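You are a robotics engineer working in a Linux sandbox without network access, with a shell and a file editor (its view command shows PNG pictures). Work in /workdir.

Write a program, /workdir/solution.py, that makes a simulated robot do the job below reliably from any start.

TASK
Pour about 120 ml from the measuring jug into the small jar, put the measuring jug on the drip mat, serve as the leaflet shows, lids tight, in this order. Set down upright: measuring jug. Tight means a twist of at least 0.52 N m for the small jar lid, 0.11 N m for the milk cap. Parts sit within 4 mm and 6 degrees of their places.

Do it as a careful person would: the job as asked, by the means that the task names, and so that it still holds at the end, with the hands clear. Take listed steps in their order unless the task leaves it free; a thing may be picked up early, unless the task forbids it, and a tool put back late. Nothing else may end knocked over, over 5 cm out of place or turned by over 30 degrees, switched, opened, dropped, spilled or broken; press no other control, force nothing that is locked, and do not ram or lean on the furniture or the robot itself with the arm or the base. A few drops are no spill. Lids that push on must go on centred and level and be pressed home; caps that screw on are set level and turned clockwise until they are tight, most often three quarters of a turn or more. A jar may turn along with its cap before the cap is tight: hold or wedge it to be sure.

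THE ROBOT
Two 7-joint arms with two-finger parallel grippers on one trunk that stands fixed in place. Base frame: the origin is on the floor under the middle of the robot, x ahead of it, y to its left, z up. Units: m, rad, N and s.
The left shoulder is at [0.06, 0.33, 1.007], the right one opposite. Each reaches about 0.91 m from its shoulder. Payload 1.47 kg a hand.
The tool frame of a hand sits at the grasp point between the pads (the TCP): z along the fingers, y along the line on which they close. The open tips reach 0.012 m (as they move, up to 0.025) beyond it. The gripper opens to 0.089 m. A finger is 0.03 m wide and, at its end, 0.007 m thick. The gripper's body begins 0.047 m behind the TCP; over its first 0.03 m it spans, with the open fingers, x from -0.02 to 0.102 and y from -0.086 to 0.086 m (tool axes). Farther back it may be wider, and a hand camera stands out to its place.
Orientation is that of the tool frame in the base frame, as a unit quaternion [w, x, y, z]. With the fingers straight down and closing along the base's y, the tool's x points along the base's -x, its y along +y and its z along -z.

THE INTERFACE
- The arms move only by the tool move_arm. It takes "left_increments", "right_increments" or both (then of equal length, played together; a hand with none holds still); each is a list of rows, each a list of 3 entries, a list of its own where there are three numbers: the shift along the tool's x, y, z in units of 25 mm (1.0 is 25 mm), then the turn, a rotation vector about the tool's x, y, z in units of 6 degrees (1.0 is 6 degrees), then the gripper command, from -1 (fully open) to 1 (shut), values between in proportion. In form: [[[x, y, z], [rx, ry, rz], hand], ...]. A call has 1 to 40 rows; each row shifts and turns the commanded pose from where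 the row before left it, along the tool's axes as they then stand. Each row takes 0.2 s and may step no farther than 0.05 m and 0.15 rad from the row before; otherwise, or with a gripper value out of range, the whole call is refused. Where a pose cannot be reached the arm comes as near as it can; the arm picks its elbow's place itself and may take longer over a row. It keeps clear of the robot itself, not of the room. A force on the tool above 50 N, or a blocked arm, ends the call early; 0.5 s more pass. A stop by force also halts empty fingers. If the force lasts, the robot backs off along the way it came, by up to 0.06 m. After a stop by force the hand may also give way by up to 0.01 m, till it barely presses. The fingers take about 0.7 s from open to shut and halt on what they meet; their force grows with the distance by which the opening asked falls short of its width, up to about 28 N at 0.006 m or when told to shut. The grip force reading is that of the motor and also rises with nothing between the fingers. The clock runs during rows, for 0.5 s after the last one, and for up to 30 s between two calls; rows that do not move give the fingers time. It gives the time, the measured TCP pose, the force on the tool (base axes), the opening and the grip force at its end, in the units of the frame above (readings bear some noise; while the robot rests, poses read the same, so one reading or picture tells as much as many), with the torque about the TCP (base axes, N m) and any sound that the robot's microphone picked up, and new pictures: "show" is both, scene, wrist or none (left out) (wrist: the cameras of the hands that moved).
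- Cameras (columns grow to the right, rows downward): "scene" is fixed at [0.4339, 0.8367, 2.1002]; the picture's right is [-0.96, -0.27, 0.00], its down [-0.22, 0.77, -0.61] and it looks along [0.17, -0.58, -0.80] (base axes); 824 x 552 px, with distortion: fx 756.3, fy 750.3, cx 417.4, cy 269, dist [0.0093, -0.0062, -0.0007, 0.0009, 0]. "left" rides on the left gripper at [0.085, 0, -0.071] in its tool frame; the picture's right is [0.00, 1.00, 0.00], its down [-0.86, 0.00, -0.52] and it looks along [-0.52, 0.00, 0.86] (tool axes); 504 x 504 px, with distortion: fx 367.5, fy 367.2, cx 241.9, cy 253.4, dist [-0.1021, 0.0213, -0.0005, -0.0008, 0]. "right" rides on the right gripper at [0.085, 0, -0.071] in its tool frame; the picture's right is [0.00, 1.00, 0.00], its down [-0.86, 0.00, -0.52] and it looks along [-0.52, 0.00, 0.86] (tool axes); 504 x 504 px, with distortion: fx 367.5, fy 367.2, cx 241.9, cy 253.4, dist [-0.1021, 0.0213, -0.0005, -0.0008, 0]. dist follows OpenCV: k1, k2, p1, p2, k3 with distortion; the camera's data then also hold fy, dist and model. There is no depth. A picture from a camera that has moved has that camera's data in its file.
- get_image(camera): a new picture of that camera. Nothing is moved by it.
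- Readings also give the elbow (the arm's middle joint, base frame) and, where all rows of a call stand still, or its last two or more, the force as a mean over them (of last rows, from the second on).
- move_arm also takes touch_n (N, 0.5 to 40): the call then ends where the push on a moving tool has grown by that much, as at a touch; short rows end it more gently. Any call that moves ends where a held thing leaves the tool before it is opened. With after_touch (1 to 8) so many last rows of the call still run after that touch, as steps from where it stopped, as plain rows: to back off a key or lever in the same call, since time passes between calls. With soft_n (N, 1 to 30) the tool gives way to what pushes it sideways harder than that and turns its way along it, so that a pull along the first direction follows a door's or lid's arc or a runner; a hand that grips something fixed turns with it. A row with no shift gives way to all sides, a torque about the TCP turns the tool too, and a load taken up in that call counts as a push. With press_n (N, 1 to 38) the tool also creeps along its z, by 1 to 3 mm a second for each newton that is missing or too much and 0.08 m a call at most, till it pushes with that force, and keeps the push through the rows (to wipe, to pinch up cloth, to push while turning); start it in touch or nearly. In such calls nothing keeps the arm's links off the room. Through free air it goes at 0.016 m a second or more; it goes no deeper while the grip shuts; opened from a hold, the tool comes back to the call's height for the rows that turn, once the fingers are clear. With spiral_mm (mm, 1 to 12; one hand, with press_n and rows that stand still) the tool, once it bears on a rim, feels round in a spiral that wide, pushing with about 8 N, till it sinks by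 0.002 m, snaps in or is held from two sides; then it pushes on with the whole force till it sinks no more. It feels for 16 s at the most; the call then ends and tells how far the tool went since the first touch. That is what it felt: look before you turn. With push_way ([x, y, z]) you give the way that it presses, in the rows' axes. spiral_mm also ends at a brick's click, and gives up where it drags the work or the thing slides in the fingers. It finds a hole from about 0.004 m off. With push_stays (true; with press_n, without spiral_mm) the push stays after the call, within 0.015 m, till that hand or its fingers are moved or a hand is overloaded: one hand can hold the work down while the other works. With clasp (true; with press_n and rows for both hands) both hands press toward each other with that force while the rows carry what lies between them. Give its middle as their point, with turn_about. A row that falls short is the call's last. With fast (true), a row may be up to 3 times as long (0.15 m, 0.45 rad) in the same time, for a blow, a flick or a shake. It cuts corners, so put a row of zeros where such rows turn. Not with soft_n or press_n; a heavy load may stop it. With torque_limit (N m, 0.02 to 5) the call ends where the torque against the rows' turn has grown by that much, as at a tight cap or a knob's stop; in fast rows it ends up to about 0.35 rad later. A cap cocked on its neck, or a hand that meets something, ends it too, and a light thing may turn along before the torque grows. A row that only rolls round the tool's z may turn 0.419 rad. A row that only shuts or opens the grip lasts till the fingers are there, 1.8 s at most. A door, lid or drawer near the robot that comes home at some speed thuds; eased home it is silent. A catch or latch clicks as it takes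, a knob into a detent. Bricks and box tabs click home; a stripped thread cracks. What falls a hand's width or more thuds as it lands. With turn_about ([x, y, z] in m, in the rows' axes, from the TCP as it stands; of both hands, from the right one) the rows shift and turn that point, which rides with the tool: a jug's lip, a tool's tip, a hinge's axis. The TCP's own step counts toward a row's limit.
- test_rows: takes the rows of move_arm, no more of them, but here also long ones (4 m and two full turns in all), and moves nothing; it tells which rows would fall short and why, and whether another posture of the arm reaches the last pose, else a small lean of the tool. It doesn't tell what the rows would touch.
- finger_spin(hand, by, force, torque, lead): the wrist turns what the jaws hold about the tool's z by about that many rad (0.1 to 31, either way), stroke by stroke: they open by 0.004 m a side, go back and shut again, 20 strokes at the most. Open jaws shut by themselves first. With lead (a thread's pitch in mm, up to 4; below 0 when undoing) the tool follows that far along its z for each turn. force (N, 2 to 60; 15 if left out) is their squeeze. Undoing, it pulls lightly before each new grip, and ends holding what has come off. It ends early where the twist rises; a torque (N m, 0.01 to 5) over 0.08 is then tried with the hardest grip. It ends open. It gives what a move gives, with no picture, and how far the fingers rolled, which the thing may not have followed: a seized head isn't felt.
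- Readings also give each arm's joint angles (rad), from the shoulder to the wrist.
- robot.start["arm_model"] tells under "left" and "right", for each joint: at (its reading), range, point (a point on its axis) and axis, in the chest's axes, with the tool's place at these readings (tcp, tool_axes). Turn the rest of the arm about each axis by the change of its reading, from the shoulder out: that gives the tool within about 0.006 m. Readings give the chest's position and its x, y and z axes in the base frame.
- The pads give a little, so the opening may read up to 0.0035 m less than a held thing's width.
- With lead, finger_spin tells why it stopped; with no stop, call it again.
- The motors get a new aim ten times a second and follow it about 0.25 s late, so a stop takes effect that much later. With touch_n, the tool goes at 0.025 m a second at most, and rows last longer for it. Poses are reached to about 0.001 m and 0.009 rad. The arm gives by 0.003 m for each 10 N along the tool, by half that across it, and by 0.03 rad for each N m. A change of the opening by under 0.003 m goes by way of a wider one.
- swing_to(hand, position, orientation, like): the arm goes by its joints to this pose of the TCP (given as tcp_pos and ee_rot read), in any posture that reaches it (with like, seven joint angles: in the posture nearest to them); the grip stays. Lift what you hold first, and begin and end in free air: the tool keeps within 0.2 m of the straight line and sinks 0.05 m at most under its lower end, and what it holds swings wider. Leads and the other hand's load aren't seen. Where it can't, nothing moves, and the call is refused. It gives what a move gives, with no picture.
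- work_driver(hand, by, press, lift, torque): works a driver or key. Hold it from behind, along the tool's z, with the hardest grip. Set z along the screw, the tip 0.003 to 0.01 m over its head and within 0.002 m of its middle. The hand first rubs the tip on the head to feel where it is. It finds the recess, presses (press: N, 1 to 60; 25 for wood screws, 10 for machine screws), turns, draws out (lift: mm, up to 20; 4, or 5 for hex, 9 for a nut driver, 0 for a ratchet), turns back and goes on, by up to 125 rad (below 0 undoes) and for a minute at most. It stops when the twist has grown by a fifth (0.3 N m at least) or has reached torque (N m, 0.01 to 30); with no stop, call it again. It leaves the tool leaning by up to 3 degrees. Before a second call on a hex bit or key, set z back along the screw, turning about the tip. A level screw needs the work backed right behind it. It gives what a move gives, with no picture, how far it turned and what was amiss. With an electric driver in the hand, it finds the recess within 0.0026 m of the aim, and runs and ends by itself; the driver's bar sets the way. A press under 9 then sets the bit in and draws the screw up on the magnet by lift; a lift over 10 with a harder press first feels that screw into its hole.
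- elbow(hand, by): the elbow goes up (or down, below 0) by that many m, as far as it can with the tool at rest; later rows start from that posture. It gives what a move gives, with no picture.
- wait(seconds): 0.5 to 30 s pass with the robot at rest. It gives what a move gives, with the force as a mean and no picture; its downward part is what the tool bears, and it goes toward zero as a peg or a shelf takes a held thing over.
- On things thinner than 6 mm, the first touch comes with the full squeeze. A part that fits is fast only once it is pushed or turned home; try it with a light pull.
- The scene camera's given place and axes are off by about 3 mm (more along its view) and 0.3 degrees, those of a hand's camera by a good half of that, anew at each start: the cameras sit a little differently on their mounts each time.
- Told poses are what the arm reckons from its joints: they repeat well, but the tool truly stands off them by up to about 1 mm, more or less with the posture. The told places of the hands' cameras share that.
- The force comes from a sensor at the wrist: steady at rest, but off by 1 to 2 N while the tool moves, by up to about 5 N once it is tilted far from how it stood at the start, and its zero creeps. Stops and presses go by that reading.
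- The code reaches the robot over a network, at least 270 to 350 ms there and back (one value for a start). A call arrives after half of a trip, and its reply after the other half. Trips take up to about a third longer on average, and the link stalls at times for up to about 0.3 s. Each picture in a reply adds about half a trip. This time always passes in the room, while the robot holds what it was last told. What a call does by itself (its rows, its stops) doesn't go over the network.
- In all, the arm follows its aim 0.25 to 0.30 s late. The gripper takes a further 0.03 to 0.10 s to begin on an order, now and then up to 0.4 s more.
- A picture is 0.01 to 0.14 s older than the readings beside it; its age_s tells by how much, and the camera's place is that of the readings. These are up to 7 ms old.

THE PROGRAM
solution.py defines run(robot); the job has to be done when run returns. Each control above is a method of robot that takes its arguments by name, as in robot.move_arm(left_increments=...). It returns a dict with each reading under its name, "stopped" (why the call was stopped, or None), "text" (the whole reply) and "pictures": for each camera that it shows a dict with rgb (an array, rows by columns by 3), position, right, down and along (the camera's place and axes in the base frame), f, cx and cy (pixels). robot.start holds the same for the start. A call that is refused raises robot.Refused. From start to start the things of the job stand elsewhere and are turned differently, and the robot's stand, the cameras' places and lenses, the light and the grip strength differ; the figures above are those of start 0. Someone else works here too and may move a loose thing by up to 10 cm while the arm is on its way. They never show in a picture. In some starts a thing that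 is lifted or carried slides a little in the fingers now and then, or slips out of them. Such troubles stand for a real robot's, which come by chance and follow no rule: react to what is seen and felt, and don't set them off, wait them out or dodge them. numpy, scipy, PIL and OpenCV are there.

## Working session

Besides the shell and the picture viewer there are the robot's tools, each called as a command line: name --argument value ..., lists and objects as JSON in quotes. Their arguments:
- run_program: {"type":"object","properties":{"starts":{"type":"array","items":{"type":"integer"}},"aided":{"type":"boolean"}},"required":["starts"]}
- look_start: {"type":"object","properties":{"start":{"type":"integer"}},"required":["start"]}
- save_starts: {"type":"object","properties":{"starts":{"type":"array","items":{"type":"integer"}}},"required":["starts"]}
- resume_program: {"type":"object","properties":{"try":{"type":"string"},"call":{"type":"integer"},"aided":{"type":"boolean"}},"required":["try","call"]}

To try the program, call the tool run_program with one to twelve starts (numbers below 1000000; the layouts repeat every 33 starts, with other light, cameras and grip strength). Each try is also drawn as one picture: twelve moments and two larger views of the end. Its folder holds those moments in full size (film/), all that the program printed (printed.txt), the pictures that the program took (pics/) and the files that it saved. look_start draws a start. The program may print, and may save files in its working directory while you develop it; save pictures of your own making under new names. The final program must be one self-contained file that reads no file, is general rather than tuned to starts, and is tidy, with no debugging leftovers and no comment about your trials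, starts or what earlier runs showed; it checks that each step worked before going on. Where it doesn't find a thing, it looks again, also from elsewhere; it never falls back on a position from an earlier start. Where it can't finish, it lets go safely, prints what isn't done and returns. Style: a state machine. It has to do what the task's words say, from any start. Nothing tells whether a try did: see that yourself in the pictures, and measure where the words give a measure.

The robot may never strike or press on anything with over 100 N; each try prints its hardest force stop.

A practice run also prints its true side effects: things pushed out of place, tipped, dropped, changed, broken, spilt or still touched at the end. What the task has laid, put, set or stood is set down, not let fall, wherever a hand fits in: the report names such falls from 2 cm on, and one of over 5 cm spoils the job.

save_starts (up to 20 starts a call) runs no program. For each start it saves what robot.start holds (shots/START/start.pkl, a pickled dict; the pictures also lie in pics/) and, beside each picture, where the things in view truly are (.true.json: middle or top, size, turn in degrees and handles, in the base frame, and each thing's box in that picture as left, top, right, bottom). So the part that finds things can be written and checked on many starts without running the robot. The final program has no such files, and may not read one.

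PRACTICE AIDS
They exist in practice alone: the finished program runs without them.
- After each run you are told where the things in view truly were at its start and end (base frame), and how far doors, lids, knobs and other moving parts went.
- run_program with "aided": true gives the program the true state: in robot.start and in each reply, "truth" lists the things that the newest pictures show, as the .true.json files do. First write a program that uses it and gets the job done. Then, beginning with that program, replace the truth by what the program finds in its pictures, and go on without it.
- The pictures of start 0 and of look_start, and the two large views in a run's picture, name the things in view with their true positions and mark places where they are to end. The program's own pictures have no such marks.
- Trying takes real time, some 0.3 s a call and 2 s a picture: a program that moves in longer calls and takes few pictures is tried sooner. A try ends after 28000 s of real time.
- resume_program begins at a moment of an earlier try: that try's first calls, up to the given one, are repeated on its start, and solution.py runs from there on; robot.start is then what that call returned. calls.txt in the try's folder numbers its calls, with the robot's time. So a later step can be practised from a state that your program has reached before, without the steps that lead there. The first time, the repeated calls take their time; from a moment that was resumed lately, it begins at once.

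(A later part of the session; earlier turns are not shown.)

```bash
cd /workdir; cat src/38_looks.py src/40_vision.py
```

```text
# ---------------------------------------------------------------------------------------- how things look

# Colours, against that of the counter: log red over green, log blue over green, log brightness.
BARE, WHITE, CREAM, GREY = (0, 0, 0), (-0.13, 0.21, 0.45), (-0.08, 0.15, 0.35), (-0.06, 0.15, -0.37)
RED, GREEN, BLUE, YELLOW = (0.86, 0.13, -0.7), (-1.19, -0.27, -0.5), (-0.81, 0.81, -0.3), (0.1, -0.6, -0.15)
ORANGE, BROWN, TEAK, BIRCH = (0.5, -0.6, -0.7), (0.16, -0.04, -0.95), (0.23, -0.21, -0.53), (0.12, -0.2, -0.2)
STEEL, BLACK = (-0.05, 0.11, -0.15), (-0.09, 0.2, -0.8)


def pieces(corners, step):
    """Middles and spans of the pieces that a chain of straight lines falls into."""
    corners = np.array(corners, float)
    counts = np.ceil(norm(np.diff(corners, axis=0)) / step).astype(int)
    stops = np.concatenate([np.linspace(a, b, count, endpoint=False)
                            for a, b, count in zip(corners, corners[1:], counts)] + [corners[-1:]])
    return (stops[1:] + stops[:-1]) / 2, np.diff(stops, axis=0)


class Look:
    """The lines and colours that a thing shows; it is described in mm.

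    A line is a short piece of a cone's side: middle, span, radius (its sign picks the side) and slope.
    A patch is a piece of surface: middle, normal times area, and colour. The core is where the thing's
    main colour is found however it lies: height, extent along the base's x and y, and colour.
    """

    def __init__(self, step, core=None):
        self.step, self.core = step, core
        self.middle, self.extent = np.zeros(3), 0.0
        self.lines, self.patches = np.zeros((0, 8)), np.zeros((0, 9))
        self.profile, self.boxes = None, []

    def add_lines(self, middles, spans, radii, slopes):
        radii, slopes = np.broadcast_arrays(radii, slopes, middles[:, 0])[:2]
        for side in (1, -1) if radii.any() else (1,):
            rows = np.column_stack([middles * MM, spans * MM, side * radii * MM, slopes])
            self.lines = np.concatenate([self.lines, rows])
        self.middle = (self.lines[:, :3].min(0) + self.lines[:, :3].max(0)) / 2
        self.extent = (norm(self.lines[:, :3] - self.middle) + self.lines[:, 6]).max()
        return self

    def add_patches(self, middles, normals, colour):
        self.patches = np.concatenate([self.patches, np.hstack(np.broadcast_arrays(middles * MM, normals, colour))])
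        return self

    def wire(self, *corners, radius=0.0):
        return self.add_lines(*pieces(corners, self.step), radius, 0.0)

    def ring(self, radius, z, x=0.0, y=0.0):
        count = max(16, int(np.ceil(2 * np.pi * radius / min(self.step, 4))))
        return self.wire(*(x, y, z) + radius / np.cos(np.pi / count) * direction(np.linspace(0, 360, count + 1)))

    def oblong(self, left, right, near, far, z, corner=1.0):
        for y in near, far:
            self.wire((left + corner, y, z), (right - corner, y, z))
        for x in left, right:
            self.wire((x, near + corner, z), (x, far - corner, z))
        return self

    def box(self, left, right, half, low, high, colour, corner=1.0):
        self.boxes.append(slab(left, right, half, low, high))
        x, y = np.meshgrid((left + right) / 2 + spaced((right - left) / 2 - 8, 20), spaced(half - 8, 20))
        self.add_patches(np.column_stack([x.ravel(), y.ravel(), high + 0 * x.ravel()]), Z, colour)
        return self.oblong(left, right, -half, half, high, corner)

    def wall(self, *profile, colour=None):
        """A turned surface; its profile is a list of radii and heights, anticlockwise round the material."""
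        (radii, heights), (outward, upward) = (part.T for part in pieces(profile, self.step))
        steep = upward > 0
        self.add_lines(np.outer(heights[steep], Z), np.outer(upward[steep], Z), radii[steep],
                       outward[steep] / upward[steep])
        radial = direction(np.arange(0, 360, 30))
        for (radius, z), (out, up) in zip(*pieces(profile, 3 * self.step)) if colour else ():
            self.add_patches(radius * radial + z * Z, radius * (up * radial - out * Z), colour)
        return self

    def solid(self, *profile):
        """Makes a turned body opaque."""
        self.profile = np.array(profile).T * MM
        return self

    def contains(self, points, margin):
        inside = distance_to(self.boxes, points, 0.01) < margin
        if self.profile is not None:
            radii, heights = self.profile
            z = points[..., 2]
            inside |= ((norm(points[..., :2]) < np.interp(z, heights, radii) + margin)
                       & (z > heights[0] - margin) & (z < heights[-1] + margin))
        return inside


def closure(look, radius, low, colour):
    top = low + 14
    return (look.solid((radius, low), (radius, top)).ring(radius, low + 0.8).ring(radius - 0.1, top)
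            .wall((radius, low + 1), (radius, top - 1), colour=colour).wall((radius - 2, top), (0, top), colour=colour))


def jar_handle(look):
    return look.wire((34, 0, 73.5), (48, 0, 73.8), (53.5, 0, 70), (55.3, 0, 63), (55.3, 0, 42), (53.5, 0, 36),
                     (48, 0, 32.3), (34, 0, 28.3), radius=4.9)


def jug_handle(look):
    return look.wire((46, 0, 112), (58, 0, 111), (65, 0, 107), (68.5, 0, 100), (68.5, 0, 68), (63.5, 0, 35), radius=4.7)


def glass_jar(look):
    return jar_handle(look).wall((31.7, 4), (31.7, 77)).ring(31.3, 0.7)


def serving_board():
    look = Look(5, (26, 116, 300, TEAK)).box(-150, 150, 58, 0, 26, TEAK).oblong(14, 66, -43.45, -37.15, 26)
    for part, diameter in (JAR, 66.5), (BOTTLE, 42), (VIAL, 30), (STRAW, 13.5), (STIRRER, 9.5):
        look.ring(diameter / 2, 26, *PLACES[part][1][:2, 3] / MM)
    return look


LOOKS = {
    BOARD: serving_board(),
    HOLDER: Look(6, (8, 64, 440, WHITE)).box(-220, 220, 32, 0, 8, WHITE).box(150, 218, 16, 8, 30, WHITE)
    .box(52, 113, 10, 8, 18, WHITE),
    MAT: Look(5, (4, 110, 110, RED)).box(-55, 55, 55, 0, 6, RED, corner=10),
    JUG: jug_handle(Look(4, (20, 60, 60, GREY))).wall((33, 2), (36, 34), colour=GREY).wall((36, 34), (42.5, 116))
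    .ring(32.7, 0.3).ring(44.3, 121),
    CLOSED_JAR: closure(glass_jar(Look(4, (100, 56, 56, GREEN))), 31.3, 91, GREEN),
    JAR: glass_jar(Look(4)).wall((28.2, 88), (28.2, 101)).ring(28.2, 102).ring(25.4, 102).ring(31.7, 78),
    LID: closure(Look(3, (10, 56, 56, GREEN)), 31.3, 0, GREEN).ring(29.5, 0),
    CAP: closure(Look(2.5, (10, 28, 28, BLUE)), 16.25, 0, BLUE).ring(14, 0),
    BOTTLE: Look(2.5, (22, 32, 32, CREAM)).solid((19, 0), (20, 2), (20, 45), (12.4, 58), (12, 74))
    .wall((20, 2), (20, 45), (13, 57), colour=CREAM).wall((12.35, 60), (12.35, 73), colour=WHITE)
    .ring(19.7, 1.5).ring(12, 74).ring(8.8, 74),
    VIAL: Look(2.5, (16, 22, 22, ORANGE)).solid((14, 0), (14, 46), (11.6, 53), (11.6, 62))
    .wall((14, 1), (14, 44), colour=ORANGE).wall((14, 46), (11.6, 53), (11.6, 62), colour=WHITE)
    .ring(13.8, 1).ring(14, 46).ring(11.4, 62).ring(8.1, 62),
    CORK: Look(2, (13, 18, 18, BROWN)).solid((7.2, 0), (7.5, 8.9), (12, 9), (12, 19.5), (10.5, 21))
    .wall((7.5, 0), (7.5, 9), colour=BIRCH).wall((7.5, 9), (12, 9), (12, 19.5), (0, 19.5), colour=BROWN)
    .ring(7, 0).ring(12, 9.1).ring(11.8, 19.6),
    COLLAR: Look(2.5, (14, 34, 34, YELLOW)).solid((18.4, 0), (18.4, 18))
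    .wall((18.4, 0), (18.4, 18), (8, 18), colour=YELLOW).ring(18.4, 0.6).ring(18.2, 18).ring(6, 18),
    STRAW: Look(4, (6, 10, 10, STEEL)).solid((6, 0), (6, 160)).wall((6, 0), (6, 160), colour=STEEL)
    .ring(6, 0).ring(5.2, 160),
    STIRRER: Look(3, (5, 8, 8, BIRCH)).solid((4, 0), (4, 129), (7, 131), (7, 150)).wall((4, 0), (4, 128), colour=BIRCH)
    .wall((7, 132), (7, 148), colour=BIRCH).ring(4, 0).ring(6.6, 149.6),
    TAG: Look(2.5, (5, 40, 40, BLACK)).box(-25, 25, 2.5, 0, 46, BLACK).oblong(-25, 25, -2.5, 2.5, 0)}
for corner_x, corner_y in itertools.product((-25, 25), (-2.5, 2.5)):
    LOOKS[TAG].wire((corner_x, corner_y, 1), (corner_x, corner_y, 45))
    LOOKS[TAG].add_patches(np.array([(corner_x / 2, corner_y, z) for z in (8, 20)]), corner_y * Y, BLACK)
# A handle is looked for only where it stands out from its vessel.
HANDLES = {JUG: (jug_handle(Look(4)), Look(4).solid((36, 0), (46, 122)))}
HANDLES[JAR] = HANDLES[CLOSED_JAR] = (jar_handle(Look(1.5)), Look(4).solid((35, -2), (35, 107)))
# The outline of the wide open fingers, in the tool frame.
FINGERS = Look(2)
for mirror, ends in itertools.product((1, -1), [
        ((9.7, 45, 11.8), (-12.3, 45, 11.8)), ((-15.5, 45, 7.3), (-15.5, 45, -17.7)),
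        ((13.7, 47.5, 12.6), (13.7, 52, 12.6)), ((13.7, 53.35, 9.3), (13.7, 53.35, 2.3))]):
    FINGERS.wire(*np.array(ends) * (1, mirror, 1))


# ------------------------------------------------------------------------------------------------- vision

STRAY = 0.13
CERTAIN, SURE, LIKELY = 0.62, 0.52, 0.35
HANDLE_SEEN = 22
JAR_FLOOR, JAR_ML_PER_M = 0.0062, 2700
FILLINGS = np.arange(0, 190, 0.5)
RAY = np.cumsum(np.minimum(1.5 * 1.25 ** np.arange(40), 5)) * MM
# Two convex pieces of a finger, by their corners: half its breadth, out from the pad, back from the tip (mm).
FINGER_PIECES = [[(15.5, 0, 0), (15.5, 8, 0), (15.5, 0, 40), (15.5, 14, 40), (8, 15, 9)],
                 [(18, 3, 38), (12, 21, 32), (14, 40, 62), (18, 3, 50)]]


def sample(image, pixels):
    """An image's values at pixel positions; zero outside of it."""
    flat = pixels.reshape(-1, 2).astype(np.float32)
    sheet = np.zeros((len(flat) // 256 + 1, 256, 2), np.float32)
    sheet.reshape(-1, 2)[:len(flat)] = flat
    values = cv2.remap(image, sheet, None, cv2.INTER_LINEAR)
    return values.reshape((-1,) + image.shape[2:])[:len(flat)].reshape(pixels.shape[:-1] + image.shape[2:])


def blurred(image, sigma):
    return cv2.GaussianBlur(image, (0, 0), sigma)


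def likeness(seen, colours):
    """How well colours that are seen agree with the given ones, which glare may have paled."""
    colours = np.asarray(colours)
    miss = seen - colours
    paling = (np.array(WHITE) - colours) * (0.5, 0.5, 0)
    share = np.clip((miss * paling).sum(-1) / ((paling ** 2).sum(-1) + 1e-6), -0.3, 1)
    miss = miss - share[..., None] * paling
    tolerance = 0.06 + 0.15 * norm(colours[..., :2])
    return np.exp(-0.5 * ((norm(miss[..., :2]) / tolerance) ** 2 + (miss[..., 2] / 0.5) ** 2))


def distinctness(seen, colour, background):
    """How much more like a colour than like their background the colours that are seen are."""
    lead = likeness(seen, colour) - np.maximum(likeness(seen, background), likeness(seen, BARE))
    return np.clip(lead / (1.01 - likeness(np.array(colour), background)), 0, 1)


class Picture:
    """A camera's picture, with its edges, its colours, and the parts of it that the robot itself covers."""

    def __init__(self, data, camera, arm):
        self.axes, self.eye = camera[:3, :3].T, origin(camera)
        self.arm, self.tool = arm, arm and arm.pose
        self.focal = np.array([data["f"], data.get("fy", data["f"])])
        self.centre = np.array([data["cx"], data["cy"]]) - 0.5
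        self.distortion = data.get("dist", np.zeros(5))
        self.rgb = np.asarray(data["rgb"], np.float32)
        self.tones = np.log(blurred(self.rgb, 1.2) + 6) @ np.array([[1, 0, 1 / 3], [-1, -1, 1 / 3], [0, 1, 1 / 3]], "f")
        self.counter_tone = None
        smooth = blurred(self.rgb, 0.7)
        self.slopes = [cv2.Sobel(smooth, -1, dx, 1 - dx, scale=1 / 8) for dx in (1, 0)]
        gx, gy = self.slopes
        xx, xy, yy = (blurred((a * b).sum(2), 0.8) for a, b in ((gx, gx), (gx, gy), (gy, gy)))
        self.faint = (3 * np.percentile(xx + yy, 30) + (blurred(self.rgb.mean(2), 3) / 50) ** 2).astype("f")
        self.edges = blurred(np.dstack([xx - yy, 2 * xy]) / (xx + yy + self.faint)[..., None], 1.2)
        self.free_depth = np.full(self.rgb.shape[:2], 9, np.float32)

    def project(self, points):
        local = (points - self.eye) @ self.axes.T
        depth = np.maximum(local[..., 2], 1e-3)
        x, y = np.clip(local[..., 0] / depth, -3, 3), np.clip(local[..., 1] / depth, -3, 3)
        k1, k2, p1, p2, k3 = self.distortion
        r = np.minimum(x * x + y * y, 1.5)
        gain = 1 + r * (k1 + r * (k2 + r * k3)) + 2 * (p1 * y + p2 * x)
        return np.stack([x * gain + p2 * r, y * gain + p1 * r], -1) * self.focal + self.centre

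    def depth(self, points):
        return (points - self.eye) @ self.axes[2]

    def shows(self, points):
        depth = self.depth(points)
        return (depth > 0.03) & (depth < sample(self.free_depth, np.round(self.project(points))))

    def cover_balls(self, centres, radii):
        depths, pixels = self.depth(centres), self.project(centres)
        for i in np.argsort(-depths):
            if depths[i] > radii[i]:
                cv2.circle(self.free_depth, pixels[i].astype(int).tolist(), int(self.focal[0] * radii[i] / depths[i]) + 2,
                           float(depths[i] - radii[i]), -1)

    def cover_fingers(self, tool, width):
        for side, piece in itertools.product((-1, 1), FINGER_PIECES):
            corners = [(sign * half * MM, side * (width / 2 + out * MM), tip_reach(width) - back * MM)
                       for half, out, back in piece for sign in (-1, 1)]
            if piece is FINGER_PIECES[1]:
                corners += [(x, side * y, -0.06) for x in (-0.02, 0.02) for y in (0.012, 0.07)]
            hull = cv2.convexHull(self.project(apply(tool, corners)).astype(np.int32))
            cv2.fillConvexPoly(self.free_depth, hull, 0)
            cv2.polylines(self.free_depth, [hull], True, 0, 5)

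    def colours(self, points):
        return np.maximum(sample(self.tones, self.project(points)) - self.counter_tone, (-9, -0.6, -9))


class Outline:
    """The lines and patches of a thing that a picture would show if the thing had a given pose."""

    def __init__(self, look, pose, picture, others):
        self.picture = picture
        eye = apply(inverse(pose), picture.eye)
        middles, spans, radii, slopes = np.split(look.lines, [3, 6, 7], 1)
        axes = unit(spans)
        along = ((eye - middles) * axes).sum(1, keepdims=True)
        toward = eye - middles - along * axes
        cosine = (abs(radii) + slopes * along) / np.maximum(norm(toward), 1e-9)[:, None]
        sine = np.sign(radii) * np.sqrt(np.maximum(1 - cosine ** 2, 0))
        outward = cosine * unit(toward) + sine * np.cross(axes, unit(toward))
        spots, normals, colours = np.split(look.patches, 3, 1)
        areas = (normals * unit(eye - spots)).sum(1) - 0.25 * norm(normals)
        points = np.concatenate([middles + abs(radii) * outward, spots])
        seen = np.concatenate([abs(cosine[:, 0]) < 1, areas > 0]) & picture.shows(apply(pose, points))
        rays = points[seen, None] + unit(eye - points[seen])[:, None] * RAY[:, None]
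        hidden = look.contains(rays, -0.0003)
        for other, place in others:
            a, b = apply(pose, look.middle) - picture.eye, apply(place, other.middle) - picture.eye
            if len(rays) and norm(unit(a) - unit(b)) < look.extent / norm(a) + other.extent / norm(b):
                hidden |= other.contains(apply(inverse(place) @ pose, rays), 0.0)
        seen[seen] = ~hidden.any(1)
        points, lines, patches = apply(pose, points), seen[:len(middles)], seen[len(middles):]
        self.points, self.spots = points[:len(middles)][lines], points[len(middles):][patches]
        self.cores = apply(pose, middles[lines])
        self.colours, self.areas = colours[patches], areas[patches] / (areas[patches].sum() + 1e-9)
        spans = (spans + slopes * outward * norm(spans)[:, None])[lines] @ pose[:3, :3].T
        strokes = picture.project(self.points + spans / 2) - picture.project(self.points - spans / 2)
        self.lengths, self.normals = norm(strokes), unit(strokes[:, ::-1] * (1, -1))

    def on_edges(self, shifts):
        """The share of the lines that run near edges, for each shift of the thing."""
        nx, ny = self.normals.T
        wanted = np.column_stack([nx * nx - ny * ny, 2 * nx * ny]) * self.lengths[:, None] / (self.lengths.sum() + 1e-9)
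        return (sample(self.picture.edges, self.picture.project(self.points + shifts[:, None])) * wanted).sum((1, 2))

    def in_colour(self, shifts=np.zeros(3)):
        """The share of the patches that have their colour, for each shift of the thing."""
        if not len(self.spots):
            return 0.5
        return likeness(self.picture.colours(self.spots + shifts[..., None, :]), self.colours) @ self.areas

    def sharpness(self):
        """For each line, how clearly it lies on an edge."""
        misses, clarity = self.misses(2.5)
        return clarity * np.exp(-(misses / 1.5) ** 2)

    def glassiness(self):
        """For each line, how much it looks like the rim of glass: a faint edge, dark on the line or pale inside it."""
        across = self.picture.project(self.points)[:, None] + np.arange(-3, 4)[:, None] * self.normals[:, None]
        light = np.log(sample(self.picture.rgb, across).mean(2) + 6)
        dark = light @ (0.22, 0.28, -0.25, -0.5, -0.25, 0.28, 0.22) / (0.06 + abs(light @ (1, 1, 0, 0, 0, -1, -1)))
        inward = 0.55 * (self.cores - self.points)
        red, blue, bright = (self.picture.colours(self.points + inward) - self.picture.colours(self.points - inward)).T
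        faint = np.exp(-(bright / 0.3) ** 2 - ((blue - red) / 0.5) ** 2)
        return 2 * self.sharpness() * faint * np.clip(np.maximum(dark, (blue - red) / 0.11), -1, 1)

    def closeness(self):
        """The share of the lines that lie right on edges, once a small error of the camera's aim is allowed for."""
        misses, clarity = self.misses(2.5)
        weighted = self.normals.T * clarity * self.lengths
        aim = np.linalg.solve(weighted @ self.normals + 0.1 * self.lengths.sum() * np.eye(2), weighted @ misses)
        return np.average(clarity * np.exp(-((misses - self.normals @ aim) / 1.5) ** 2), weights=self.lengths)

    def misses(self, reach):
        """For each line, how many pixels off the best edge within reach is, and how clear that edge is."""
        picture, steps = self.picture, np.arange(-reach - 1, reach + 1.1, 0.5)
        pixels = picture.project(self.points)
        across = pixels[:, None] + steps[:, None] * self.normals[:, None]
        along = (self.normals[:, ::-1] * (1, -1) * np.clip(self.lengths / 3, 0.7, 2)[:, None])[:, None]
        gx, gy = (sum(sample(slope, across + k * along) for k in (-1, 0, 1)) / 3 for slope in picture.slopes)
        nx, ny = self.normals.T[:, :, None, None]
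        strength, skew = norm(gx * nx + gy * ny), norm(gx * ny - gy * nx)
        before, here, after = strength[:, :-2], strength[:, 1:-1], strength[:, 2:]
        peaks = here * ((here >= before) & (here > after) & (here > 1.5 * skew[:, 1:-1]))
        best = np.arange(len(pixels)), np.argmax(np.sqrt(peaks) * np.exp(-(steps[1:-1] / reach) ** 2), 1)
        fraction = (after - before)[best] / np.maximum(2 * (2 * here - before - after)[best], 1e-6)
        clarity = peaks[best] ** 2 / (peaks[best] ** 2 + sample(picture.faint, pixels) + 1e-6)
        return steps[1:-1][best[1]] + 0.5 * np.clip(fraction, -0.5, 0.5), clarity

    def rates(self, pivot):
        """How many pixels each line moves across itself as the thing shifts, and as it turns about a point."""
        pixels = self.picture.project(self.points)
        shifts = np.stack([((self.picture.project(self.points + 1e-5 * axis) - pixels) * self.normals).sum(1) / 1e-5
                           for axis in (X, Y, Z)], 1)
        return np.hstack([shifts, np.cross(self.points - pivot, shifts)])


class Freedom:
    """How far a pose may be off: shifts (mm) along, and turns (degrees) about, the axes of a frame."""

    def __init__(self, shifts, turns, axes=np.eye(3), pivot=None):
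        both = np.kron(np.eye(2), axes)
        self.stiffness = both @ np.diag(np.concatenate([np.array(shifts) * MM, np.radians(turns)]) ** -2) @ both.T
        self.pivot = pivot


RESTING = Freedom((30, 30, 0.3), (0.15, 0.15, 20))
LEANING = Freedom((30, 30, 6), (15, 15, 20))


class Match:
    """How well pictures bear out a pose of a thing."""

    def __init__(self, pose, outlines):
        self.pose = pose
        lengths = np.array([outline.lengths.sum() for outline in outlines])
        lines, colours = np.array([(outline.closeness(), outline.in_colour()) for outline in outlines]).reshape(-1, 2).T
        self.length = lengths.sum()
        self.lines, self.colours = lines @ lengths / (self.length + 20), colours @ lengths / (self.length + 20)
        self.quality = 0.7 * self.lines + 0.3 * self.colours
        self.evidence = (self.quality - 0.3) * np.sqrt(self.length) * (1.1 if lean_of(pose) < 35 else 1)
        self.handle_seen = True


class Finder:
    """Fits the pose of one look to a set of pictures; others lists the looks and poses of what may hide it."""

    def __init__(self, look, pictures, others=()):
        self.look, self.pictures, self.others = look, pictures, others

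    def outlines(self, pose):
        outlines = [Outline(self.look, pose, picture, self.others) for picture in self.pictures]
        return [outline for outline in outlines if outline.lengths.sum() > 1]

    def match(self, pose):
        return Match(pose, self.outlines(pose))

    def scan(self, poses, shifts):
        """The poses, each moved by the shift that suits it best; the likeliest first."""
        found = []
        for pose in poses:
            total, length = np.zeros(len(shifts)), 20
            for outline in self.outlines(pose):
                merit = 0.75 * outline.on_edges(shifts) + 0.25 * outline.in_colour(shifts) - 0.2
                total += merit * outline.lengths.sum()
                length += outline.lengths.sum()
            found.append((total.max() / np.sqrt(length), shifted(pose, shifts[np.argmax(total)])))
        return [pose for _, pose in sorted(found, key=lambda entry: -entry[0])]

    def refine(self, pose, freedom=RESTING, expected=None, reaches=(5, 4, 3, 2.5, 2)):
        """Draws the outline onto the pictures' edges, by least squares."""
        expected = pose if expected is None else expected
        anchor = self.look.middle if freedom.pivot is None else apply(inverse(expected), freedom.pivot)
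        for reach in reaches:
            outlines, pivot = self.outlines(pose), apply(pose, anchor)
            if not outlines:
                break
            misses, clarity = np.hstack([outline.misses(reach) for outline in outlines])
            rates = np.concatenate([outline.rates(pivot) for outline in outlines])
            trust = clarity * np.concatenate([outline.lengths for outline in outlines]) / 8
            drift = np.concatenate([pivot - apply(expected, anchor), expected[:3, :3] @ turn_between(expected, pose)])
            step = np.zeros(6)
            for scale in reach, reach / 2, reach / 3:
                weighted = rates.T * trust / (1 + ((misses - rates @ step) / scale) ** 2)
                step = np.linalg.solve(weighted @ rates + freedom.stiffness,
                                       weighted @ misses - freedom.stiffness @ drift)
            pose = shifted(turned(pose, step[3:], np.degrees(norm(step[3:])), pivot), step[:3])
        return self.match(pose)


def patch_of(reach, step, across=X, along=Y):
    """Shifts that fill a disc."""
    return np.array([a * across + b * along for a, b in itertools.product(spaced(reach, step), repeat=2)
                     if np.hypot(a, b) < reach + step / 2])
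```

```bash
cd /workdir; cat src/42_eyes.py; cat dev/main.py dev/log.py dev/build.sh dev/mock.py dev/mock2.sh
```

```text
# How far a part that does not stand may lean, the commonest case first.
LEANS = {BOTTLE: (90, 65, 45, 25), VIAL: (90, 65, 45, 25), CORK: (90, 65, 40), CAP: (25, 50, 90, 155), LID: (12, 28),
         STRAW: (90,), STIRRER: (90,), TAG: (90,)}


def camera_pose(data):
    pose = frame(data["position"])
    pose[:3, :3] = np.transpose([data["right"], data["down"], data["along"]])
    return pose


def floor_under(points, thing):
    """The height of what a thing would rest on at each point."""
    heights = np.full(points.shape[:-1], COUNTER)
    for flat, top in (MAT, MAT_FLOOR), (HOLDER, 0.008), (BOARD, BOARD.height):
        if thing not in FLAT and flat.pose is not None:
            heights[distance_to(flat.blocks()[:1], points * (1, 1, 0) + (COUNTER + 0.003) * Z) < 0] = COUNTER + top
    return heights


def stances(thing, foot, rarity):
    """Poses in which a thing can rest on a surface: standing (rarity 0), also fallen (1), also propped up (2)."""
    if thing in FLAT:
        return [frame(foot, turn - 90) for turn in spaced(45 if thing is MAT or rarity else 18, 0.35 / thing.extent)]
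    poses = [] if thing in SOCKETS else [frame(foot)]
    if thing in ((), (CORK,), (CORK, LID, CAP))[rarity]:
        poses.append(turned(frame(foot + thing.height * Z), X, 180))
    for lean in LEANS.get(thing, ())[:(0, 1, None)[rarity]]:
        sine, cosine = np.sin(np.radians(lean)), abs(np.cos(np.radians(lean)))
        middle = frame(Z * (thing.radius * sine + thing.height / 2 * cosine))
        poses += [frame(foot, yaw) @ turned(middle, X, lean) @ frame(-Z * thing.height / 2)
                  for yaw in np.arange(0, 360, min(0.5 / thing.extent, 20))]
    return poses


def berths(thing):
    """The poses that a thing has when it sits in its socket or in its place."""
    base, place = PLACES.get(JAR if thing is CLOSED_JAR else thing, (None, None))
    poses = [HOLDER.pose @ SOCKETS[thing]] if thing in SOCKETS else []
    if base and base.pose is not None:
        poses += [shifted(base.pose @ place, rise * Z) for rise in {0.0, 0.8 * PROUD.get(thing, 0.0)}]
    return poses


class Eyes:
    """Takes pictures and finds things in them."""

    def __init__(self, robot, arms):
        self.robot, self.arms = robot, arms
        self.mounts = {arm: inverse(arm.pose) @ camera_pose(robot.start["pictures"][arm.name]) for arm in arms}
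        self.mount_errors = {arm: [] for arm in arms}
        self.counter_tones = {arm: [] for arm in arms + [None]}
        self.room = None

    def shoot(self, arm=None):
        """A new picture by a hand's camera, or by the scene camera."""
        name = arm.name if arm else "scene"
        if arm:
            arm.settle()
        return self.develop(self.robot.get_image(camera=name)["pictures"][name], arm)

    def develop(self, data, arm=None):
        picture = Picture(data, arm.pose @ self.mounts[arm] if arm else camera_pose(data), arm)
        if arm:
            self.correct_mount(arm, picture)
        outlines = [other.outline() for other in self.arms if other is not arm]
        picture.cover_balls(*(np.concatenate(part) for part in zip(*outlines)))
        if arm:
            picture.cover_fingers(arm.pose, arm.width)
        self.balance(picture, self.counter_tones[arm])
        return picture

    def correct_mount(self, arm, picture):
        """Where the open fingers appear tells how the camera sits on its mount."""
        errors = self.mount_errors[arm]
        if arm.width > OPEN - 0.0007 and len(errors) < 5:
            finder = Finder(FINGERS, [picture])
            guesses = [shifted(arm.pose, picture.axes[2] * depth) for depth in spaced(0.004, 0.002)]
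            guess = finder.scan(guesses, patch_of(0.006, 0.0007, *picture.axes[:2]))[0]
            match = finder.refine(guess, Freedom((3, 3, 3), (0.01, 0.01, 0.01)), arm.pose)
            if match.lines > 0.3:
                errors.append(origin(inverse(arm.pose) @ match.pose))
        if errors:
            picture.eye -= arm.pose[:3, :3] @ np.median(errors, 0)

    def correct_aims(self, pictures, things):
        """Turns the cameras on their mounts until all pictures agree on where some things are."""
        for reach in 8, 6, 4, 3, 2:
            normal = block_diag(np.eye(6) / np.radians(0.1) ** 2, *[RESTING.stiffness] * len(things))
            pull = np.zeros(len(normal))
            for number, thing in enumerate(things, 1):
                for outline in self.finder(thing, pictures).outlines(thing.pose):
                    misses, clarity = outline.misses(reach)
                    tool, first = outline.picture.tool, 3 * self.arms.index(outline.picture.arm)
                    rates = np.zeros((len(misses), len(normal)))
                    rates[:, first:first + 3] = -outline.rates(origin(tool))[:, 3:] @ tool[:3, :3]
                    rates[:, 6 * number:6 * number + 6] = outline.rates(thing.middle) * (1, 1, 0, 0, 0, 1)
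                    weighted = rates.T * clarity * outline.lengths / (30 + 30 * (2 * misses / reach) ** 2)
                    normal, pull = normal + weighted @ rates, pull + weighted @ misses
            turns, *steps = np.linalg.solve(normal, pull).reshape(-1, 2, 3)
            for thing, (shift, turn) in zip(things, steps):
                thing.move_to(shifted(turned(thing.pose, Z, np.degrees(turn[2]), thing.middle), shift))
            for arm, turn in zip(self.arms, turns):
                change = turned(frame(), turn, np.degrees(norm(turn)))
                self.mounts[arm] = change @ self.mounts[arm]
                for picture in (picture for picture in pictures if picture.arm is arm):
                    motion = picture.tool @ change @ inverse(picture.tool)
                    picture.axes, picture.eye = picture.axes @ motion[:3, :3].T, apply(motion, picture.eye)

    def balance(self, picture, known):
        """Colours are judged against that of the bare counter."""
        room = self.room or Room(WORKSPACE)
        points = room.grid(0.02, 0.02).reshape(-1, 3)
        points = points[picture.shows(points) & (distance_to(room.clutter(), points) > 0.02)]
        if len(points) > 100 or not known:
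            known.append(np.median(sample(picture.tones, picture.project(points)), 0))
        picture.counter_tone = np.median(known, 0)

    def finder(self, thing, pictures, look=None):
        poses = {other: other.pose for other in THINGS if other.pose is not None}
        poses.update({arm.held: arm.pose @ arm.hold for arm in self.arms if arm.held})
        return Finder(look or LOOKS[thing], pictures,
                      [(LOOKS[other], pose) for other, pose in poses.items() if other is not thing])

    def blobs(self, thing, pictures, near=None):
        """Points of the counter where the pictures show a thing's main colour, the clearest first."""
        room, step = self.room or Room(WORKSPACE), 0.004
        height, size_x, size_y, colour = LOOKS[thing].core
        points = room.grid(step, 0.0)
        points[..., 2] = floor_under(points, thing) + height * MM
        distances = 0 if near is None else norm((points - near)[..., :2])
        background = np.zeros(points.shape) + BARE
        for flat in (BOARD, HOLDER) if thing not in FLAT else ():
            background[distance_to(flat.blocks(), points * (1, 1, 0) + COUNTER * Z) < 0.025] = LOOKS[flat].core[3]
        votes, count = np.zeros(points.shape[:2]), 0.5
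        for picture in pictures:
            shown = picture.shows(points) & (distances < STRAY + thing.extent + 0.02)
            votes[shown] += distinctness(picture.colours(points[shown]), colour, background[shown])
            count = count + shown
        size = np.array([size_y, size_x]) * MM / step
        inner, outer = (cv2.blur(votes / count, np.ceil(span).astype(int).tolist()) for span in (size, size + 6))
        score = (inner - 0.8 * outer) * (distances < STRAY)
        if self.room:
            score *= 0.25 + distance_to(room.fixed, points) / 0.16
            score[:5] = score[distance_to(room.clutter(thing, *FLAT), points) < 0] = 0
        found, least = [], max(0.15 * score.max(), 0.02)
        while len(found) < 8 and score.max() > least:
            found.append(points.reshape(-1, 3)[np.argmax(score)])
            score[norm(points - found[-1]) < 0.035] = 0
        return found

    def leads(self, thing, pictures, near):
        """Where to look for a thing and in how rare a stance: by its colour first, then where colour does not tell."""
        blobs = self.blobs(thing, pictures, near) if LOOKS[thing].core else []
        if near is not None:
            around = sorted(near + patch_of(STRAY, 0.04), key=lambda point: norm(point - near))
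            return [(2, point) for point in blobs[:3]] + [(0, point) for point in around if thing not in FLAT]
        if thing in FLAT:
            return [(0, point) for point in blobs[:3]] + [(1, point) for point in blobs[:1]]
        along_holder = [apply(HOLDER.pose, (x, y, 0.03)) for x in spaced(0.21, 0.035) for y in (-0.02, 0.02)]
        return [(0, point) for point in blobs] + [(1, point) for point in blobs[:4]] + [
            (0, point) for point in along_holder]

    def find(self, thing, pictures, near=None):
        """Searches the counter, or more thoroughly the part of it round a point; returns the best match or None."""
        matches = [self.settle_on(thing, pictures, pose) for pose in berths(thing)]
        shifts = patch_of(0.04, 0.004) if thing.extent > 0.075 else patch_of(0.012 + thing.extent / 2.5, 0.003)
        for rarity, point in self.leads(thing, pictures, near):
            if matches and max(match.quality for match in matches) > CERTAIN:
                break
            views = sorted((picture for picture in pictures if picture.shows(point + patch_of(0.02, 0.02)).any()),
                           key=lambda picture: norm(picture.eye - point) / picture.focal[0])
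            finder = self.finder(thing, pictures if thing in FLAT else views[:3])
            for floor in np.unique(floor_under(point + patch_of(0.012, 0.012), thing)):
                poses = stances(thing, np.append(point[:2], floor), rarity)
                for pose in finder.scan(poses[:1], shifts) + finder.scan(poses[1:], shifts)[:4]:
                    propped = 4 < round(lean_of(pose)) % 90
                    match = finder.refine(pose, LEANING if propped else RESTING)
                    if not propped or 10 < lean_of(match.pose) % 90 < 82:
                        matches.append(self.finder(thing, pictures).match(match.pose))
        best = max((match for match in matches if match.quality > LIKELY and self.has_room(thing, match.pose)),
                   key=lambda match: match.evidence, default=None)
        if best and thing in HANDLES:
            self.turn_to_handle(thing, best, pictures, 0)
        return best

    def has_room(self, thing, pose):
        """Whether a thing could have a pose without being inside another one."""
        if thing in FLAT or lean_of(pose) < 4:
            return True
        middle = apply(pose, Z * thing.height / 2)
        return middle[2] > COUNTER and distance_to(self.room.clutter(thing), middle) > 0

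    def settle_on(self, thing, pictures, pose):
        """The best match of a thing's body close to a pose."""
        finder = self.finder(thing, pictures)
        match = finder.refine(pose)
        guess = finder.scan([pose], patch_of(0.012, 0.0015))[0]
        if norm(origin(guess) - origin(match.pose)) > 0.0015:
            match = max(match, finder.refine(guess), key=lambda option: option.quality)
        return match

    def track(self, thing, pictures, pose):
        """The best match of a thing that is believed to have a pose."""
        match = self.settle_on(thing, pictures, pose)
        if thing in HANDLES:
            match.pose = frame(origin(match.pose), yaw_of(pose))
            self.turn_to_handle(thing, match, pictures, HANDLE_SEEN)
        return match

    def turn_to_handle(self, thing, match, pictures, trust):
        """Turns a match so that its handle is where the pictures show it; trust favours the present way."""
        handle, vessel = HANDLES[thing]
        finder = self.finder(thing, [view for view in pictures if view.shows(origin(match.pose) + 0.06 * Z)], handle)
        yaws = np.arange(-180, 180, 1.5)
        scores = trust * np.exp(-(yaws / 8) ** 2)
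        for i, yaw in enumerate(yaws):
            for outline in finder.outlines(match.pose @ frame(yaw=yaw)):
                points = outline.points[:, None]
                rays = points + unit(points - outline.picture.eye) * spaced(0.12, 0.005)[:, None]
                clear = ~vessel.contains(apply(inverse(match.pose), rays), 0.0).any(1)
                merit = outline.sharpness() - 0.1 if thing is JUG else outline.glassiness() - 0.03
                scores[i] += merit[clear] @ outline.lengths[clear]
        best = yaws[np.argmax(scores)]
        match.pose = match.pose @ frame(yaw=best)
        match.handle_seen = scores.max() > HANDLE_SEEN + 1.3 * scores[abs(wrap(yaws - best)) > 15].max()

    def in_hand(self, arm, picture):
        """The pose of the held thing in the tool frame; it may have slid or swung between the pads."""
        finder, tool = self.finder(arm.held, [picture]), arm.pose
        expected, pads = tool @ arm.hold, apply(tool, 0.01 * Z)
        match = finder.refine(expected, Freedom((1.5, 0.7, 0.7), (0.7, 1.5, 0.7), tool[:3, :3], pads))
        guesses = [turned(expected, tool[:3, 1], swing, pads) for swing in spaced(18, 2)]
        guess = finder.scan(guesses, patch_of(0.012, 0.0015, tool[:3, 0], tool[:3, 2]))[0]
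        slid = finder.refine(guess, Freedom((5, 0.7, 5), (2, 5, 2), tool[:3, :3], pads))
        if slid.lines > max(match.lines + 0.07, LIKELY):
            match = slid
        return inverse(tool) @ match.pose

    @staticmethod
    def surfaces(picture):
        """For each of FILLINGS, how clearly a picture from the side shows the surface of a dark drink in the jar."""
        far_side = 0.031 * direction(heading_of(JAR.middle - picture.eye) + spaced(55, 2.5))
        points = origin(JAR.pose) + far_side + (JAR_FLOOR + FILLINGS[:, None, None] / JAR_ML_PER_M) * Z
        above, below = (picture.colours(points + rise * Z)[..., 2] for rise in (0.0015, -0.0015))
        shown = picture.shows(points + 0.002 * Z) & picture.shows(points - 0.002 * Z)
        return np.convolve(np.percentile((above - below) * shown, 45, axis=1), np.ones(7) / 7, "same")

def _err(t,pose):
    n=TNAME.get(t.name,t.name)
    if n not in _NEW or pose is None: return '?'
    p=tpose(t,_TR); d=(apply(pose,Z*t.height/2)-apply(p,Z*t.height/2))*1000
    return '(%.1f,%.1f,%.1f)'%tuple(d)+(f' yaw{wrap(yaw_of(pose)-yaw_of(p)):.1f}' if len(t.turns)==1 else '')+f" lean{lean_of(pose):.1f}/{_TR[n]['tilt']}"
_track=Eyes.track
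def _w(s,t,pics,pose):
    m=_track(s,t,pics,pose); log(f'   TRACK {t.name} l{m.lines:.2f} c{m.colours:.2f} n{m.length:.0f} moved{((origin(m.pose)-origin(pose))*1000).round(1)} err{_err(t,m.pose)}'); return m
Eyes.track=_w
_inh=Eyes.in_hand
def _w(s,a,pic):
    h=_inh(s,a,pic); m=s.finder(a.held,[pic]).match(a.pose@h); log(f'   INHAND {a.held.name} l{m.lines:.2f} n{m.length:.0f} moved{((origin(h)-origin(a.hold))*1000).round(1)} {np.degrees(turn_between(a.hold,h)).round(1)} err{_err(a.held,a.pose@h)} was{_err(a.held,a.pose@a.hold)}'); return h
Eyes.in_hand=_w
_find=Eyes.find
def _w(s,t,pics,near=None):
    t0=time.process_time(); m=_find(s,t,pics,near); log(f'   FIND {t.name} {len(pics)}p',m and f'q{m.quality:.2f} h{m.handle_seen:d} {origin(m.pose).round(3)} err{_err(t,m.pose)}',f'cpu{time.process_time()-t0:.1f}'); return m
Eyes.find=_w
_surf=Eyes.surfaces
def _w(pic):
    c=_surf(pic); log(f'   LEVEL {FILLINGS[np.argmax(c)]} {c.max():.2f} tilt{_J[0].tilt:.1f} before{_J[0].poured}'); return c
Eyes.surfaces=staticmethod(_w)
_J=[]; _print=print
def print(*a,**k):
    if 'file' not in k: _print('!!',*a,file=_LOG); a=(f"[#{_N[0]} pic{_N[1]}]",)+a
    _print(*a,**k)
def run(robot):
    savestart(robot)
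    try: _J.append(Job(robot)); _J[0].run()
    except Exception: print(traceback.format_exc()[-900:])
    import resource; log('END cpu',round(time.process_time()),'real',round(time.time()-_T0),'MB',resource.getrusage(0).ru_maxrss//1000)

import os,json,time,traceback,pickle
np.set_printoptions(precision=4,suppress=True,linewidth=170)
def startno(): return int(os.getcwd().split('start')[-1].split('_')[0])
_LOG=open('log.txt','w',buffering=1); _T0=time.time(); _N=[0,0]; _TR={}; _NEW=set()
def log(*a): print(*a,file=_LOG)
def _ctx(n=3): return '/'.join([f.name for f in traceback.extract_stack()[:-2] if f.name not in('play','probe','stay','run','<module>','main','_w','_run_code','_run_module_as_main','call','_call','_shoot')][-n:])
_call0=Arm.call
def _call(self,control,**k):
    _N[0]+=1
    try: r=_call0(self,control,**k)
    except self.robot.Refused as e: log('REFUSED',control,str(e)[:200]); raise
    h=self.name; n=len(k.get(h+'_increments',[]))
    ex={a:b for a,b in r.items() if not a.startswith(('left','right','chest','time_s','stop','text','pictures','truth','scene','arm_model'))}
    log(f"#{_N[0]} {r['time_s']:.1f} {h[0]} {_ctx()} n{n}",*[f'{a}={b:.3g}' for a,b in k.items() if a in('touch_n','press_n','torque_limit','spiral_mm')],*[str(r[h+'_'+a]).replace(' ','') for a in('tcp_pos','force','moment','width','grasp_force')],f"y{yaw_of(self.pose):.1f}",(r['stopped'] or '').split(': ',1)[-1][:60],ex or '',*[l for l in r['text'].split('\n') if any(w in l.lower() for w in('sound','click','thud','crack','heard','microph'))])
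    return r
Arm.call=_call
def _shoot(s,arm=None):
    name=arm.name if arm else 'scene'
    if arm: arm.settle()
    r=s.robot.get_image(camera=name); _N[0]+=1; _N[1]+=1; T={t['name']:t for t in r.get('truth',[])}; _TR.update(T); _NEW.clear(); _NEW.update(T)
    d=r['pictures'][name]; os.makedirs('rec',exist_ok=True)
    pickle.dump(dict(cam=name,data={k:v for k,v in d.items() if k!='rgb'},truth=T,ctx=_ctx(4),readings={k:v for k,v in s.arms[0].readings.items() if k.startswith(('left','right'))},
        poses={t.name:t.pose for t in THINGS},held={a.name:a.held and (a.held.name,a.hold) for a in s.arms}),open(f'rec/{_N[1]:03d}.pkl','wb'))
    log('PIC',_N[1],name,_ctx(),[k for k in r if k not in('pictures','truth','text')][:4] if _N[1]==1 else '')
    return s.develop(d,arm)
Eyes.shoot=_shoot
def savestart(robot):
    os.makedirs('rec',exist_ok=True); pickle.dump(dict(robot.start),open('rec/start.pkl','wb')); _TR.update({t['name']:t for t in robot.start.get('truth',[])})
#!/bin/bash
cd /workdir; if [ "$1" = final ]; then cat src/[0-9]*.py > solution.py; else cat src/[0-9]*.py dev/log.py dev/tpose.py dev/main.py $1 > solution.py; fi; python -m py_compile solution.py && wc -l solution.py
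# kinematic stand-in (no contacts, perfect eyes): planning failures and exceptions offline. usage: mock.py "range(33)" [v]
exec(open('/workdir/dev/off.py').read())
import traceback; RETRIES=2
V=len(sys.argv)>2
class Mock:
    class Refused(Exception): pass
    def __init__(s,n):
        s.start=pickle.load(open(f'/workdir/shots/{n%33}/start.pkl','rb')); s.r=dict(s.start); s.r['stopped']=None
        s.m={h:ArmModel(s.start['arm_model'][h],1.0071*Z) for h in('left','right')}
    def set(s,h,q):
        if not np.isfinite(s.m[h].strain(q)) and not (np.isfinite(q).all() and (q>s.m[h].low).all() and (q<s.m[h].high).all()): raise Setback('MOCK lost '+'/'.join(f.name for f in traceback.extract_stack()[-9:-4]))
        p=s.m[h].tool(q); s.r.update({h+'_joint angles':q,h+'_tcp_pos':origin(p).round(4).tolist(),h+'_ee_rot':np.roll(Rotation.from_matrix(p[:3,:3]).as_quat(),1)}); return dict(s.r)
    def swing_to(s,hand,position,orientation,like): s.r['time_s']+=1.5+abs(np.array(like)-s.r[hand+'_joint angles']).max(); s.r['stopped']=None; return s.set(hand,np.array(like))
    def wait(s,seconds): s.r['time_s']+=seconds+.35; return dict(s.r)
    def move_arm(s,turn_about=(0,0,0),**k):
        h='left' if 'left_increments' in k else 'right'; q=np.array(s.r[h+'_joint angles']); p=s.m[h].tool(q)@frame(turn_about); P=[]
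        assert 0<len(k[h+'_increments'])<=40
        for d,w,g in k[h+'_increments']:
            assert norm(np.array(w))*6<8.59 and norm(np.array(d))<2
            m=frame(np.array(d)*.025); m[:3,:3]=spin(np.radians(w)*6); p=p@m; P.append(p@frame(-np.array(turn_about)))
        if g<1: s.r[h+'_width']=(1-g)/2*.089; s.r[h+'_moment']=[0,0,0]
        s.r[h+'_grasp_force']=28; s.r['time_s']+=.85+.2*len(P); s.r['stopped']='torque' if 'torque_limit' in k else None
        if 'torque_limit' in k: s.r[h+'_moment']=[0,0,.8]
        return s.set(h,s.m[h].track(q[None],np.array([P]))[0,-1])
def squeeze(arm,thing,grasp): arm.grip(0); arm.robot.r[arm.name+'_width']=arm.readings[arm.name+'_width']=grasp.width
class M:
    def __init__(s,p): s.pose=p; s.quality=s.lines=.8; s.handle_seen=True; s.length=500
class Eyes:
    def __init__(s,*a): pass
    def shoot(s,arm=None): return 1
    def find(s,t,p,near=None): return M(TRUE[t] if near is None else t.pose) if TRUE[t] is not None or near is not None else None
    def track(s,t,p,pose): return M(pose)
    def in_hand(s,a,p): return a.hold
    def correct_aims(s,*a): pass
    def surfaces(s,p): return np.exp(-(FILLINGS-np.interp(J.tilt,[63,64,67,70,72,74,76,78,80,88],[-20,2,24,52,72,86,99,108,116,140]))**2)
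_pick=Skills.pick
def pick(s,t,c):
    a=_pick(s,t,c); TXT.append(f'{t.name.split()[-1]}:{a.name[0]}{np.degrees(np.arctan2(-a.pose[2,2],a.pose[2,0])):.0f}/{c[0].cost:.0f}'); return a
Skills.pick=pick
_rt=Arm.route; RT=[]
def rt(s,*a):
    t0=time.process_time(); r=_rt(s,*a); RT.append((a[-1],0 if r is None else len(r),time.process_time()-t0))
    if V and r is None and a[-1]>30:
        hand=s.hand(); print('FAIL',s.name,s.posture,a[0],origin(s.pose),origin(s.model.tool(a[0])),yaw_of(s.pose),yaw_of(s.model.tool(a[0])),a[2])
        floor=np.minimum(s.gaps(np.array([s.posture,a[0]]),hand,a[1]).min(0)-.002,0)
        for q in s.posture,a[0]:
            E,c=s.exits(q,hand,a[1],floor); C,rad=s.outline(E,hand)
            print(' exits',len(E),'room',((distance_to(a[1],C)-rad).min(1)*1000).round(),'arm',((distance_to_balls(*s.other.outline(),C)-rad-BODY_MARGIN).min(1)*1000).round())
        from collections import Counter; K=Counter(); _sc=Arm.swing_cost
        def sc(s,q0,q1,hand,bl,floor):
            c=_sc(s,q0,q1,hand,bl,floor)
            sh=np.linspace(0,1,30)[:,None]; Q=q0+sh*(q1-q0); C,rad=s.outline(Q,hand); m=.025*np.sqrt(4*sh*(1-sh))
            G=np.array([distance_to(bl,C)-rad-m,distance_to_balls(*s.other.outline(),C)-rad-BODY_MARGIN-m,s.gaps(Q,hand,bl)])-floor; k,t,b=np.unravel_index(G.argmin(),G.shape)
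            K[('ok',round(c)) if np.isfinite(c) else f"{'room arm self'.split()[k]} b{b-len(s.model.balls)} s{t//10} {C[t,b].round(1)}"]+=1; return c
        Arm.swing_cost=sc; r=_rt(s,*a); Arm.swing_cost=_sc; print(' stops',r is not None,K.most_common(8),sum(K.values()))
        raise KeyError
    return r
Arm.route=rt
_ct=Skills.come_to_twist
def ct(s,*a):
    t=_ct(s,*a); TXT.append(f'[{t.arm.name[0]}{t.sense*t.sweep:.0f}'+(f'@{180-lean_of(t.start):.0f}' if lean_of(t.start)<179 else '')+'h'*(len(a)>2)+']'); return t
Skills.come_to_twist=ct
FALL=pickle.load(open('/workdir/dev/fallen.pkl','rb')) if glob.glob('/workdir/dev/fallen.pkl') else {}
for n in eval(sys.argv[1]):
    setup(n%33); TRUE={t:FALL.get((n%33,t.name),t.pose) for t in THINGS}; TXT=[]; RT=[]; t0=time.process_time()
    for t in THINGS: t.pose=t.base=None
    r=Mock(n); J=Job(r); _print=print; print=lambda *a:TXT.append('\n   !'+' '.join(map(str,a))) if 'served' not in a[0] else 0
    try: J.run()
    except Exception: TXT.append(traceback.format_exc()[-900:]*('KeyError\n' not in traceback.format_exc()))
    print=_print; print(n,f"{r.r['time_s']:.0f}s cpu{time.process_time()-t0:.0f} rt{sum(x[2] for x in RT):.0f}/{len(RT)} big{sum(x[0]>30 for x in RT)} fail{sum(x[0]>30 and not x[1] for x in RT)}",*[x for i,x in enumerate(TXT) if x[:1]!='\n' or x not in TXT[:i]],flush=True)
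#!/bin/bash
cd /workdir; export OMP_NUM_THREADS=1 OPENBLAS_NUM_THREADS=1
(python dev/mock.py "list($1)[::2]" > tmp/a.txt 2>&1 & python dev/mock.py "list($1)[1::2]" > tmp/b.txt 2>&1; wait); cat tmp/a.txt tmp/b.txt | sed 's/Not done: \([a-z ]*\),.*/ND \1/'
```

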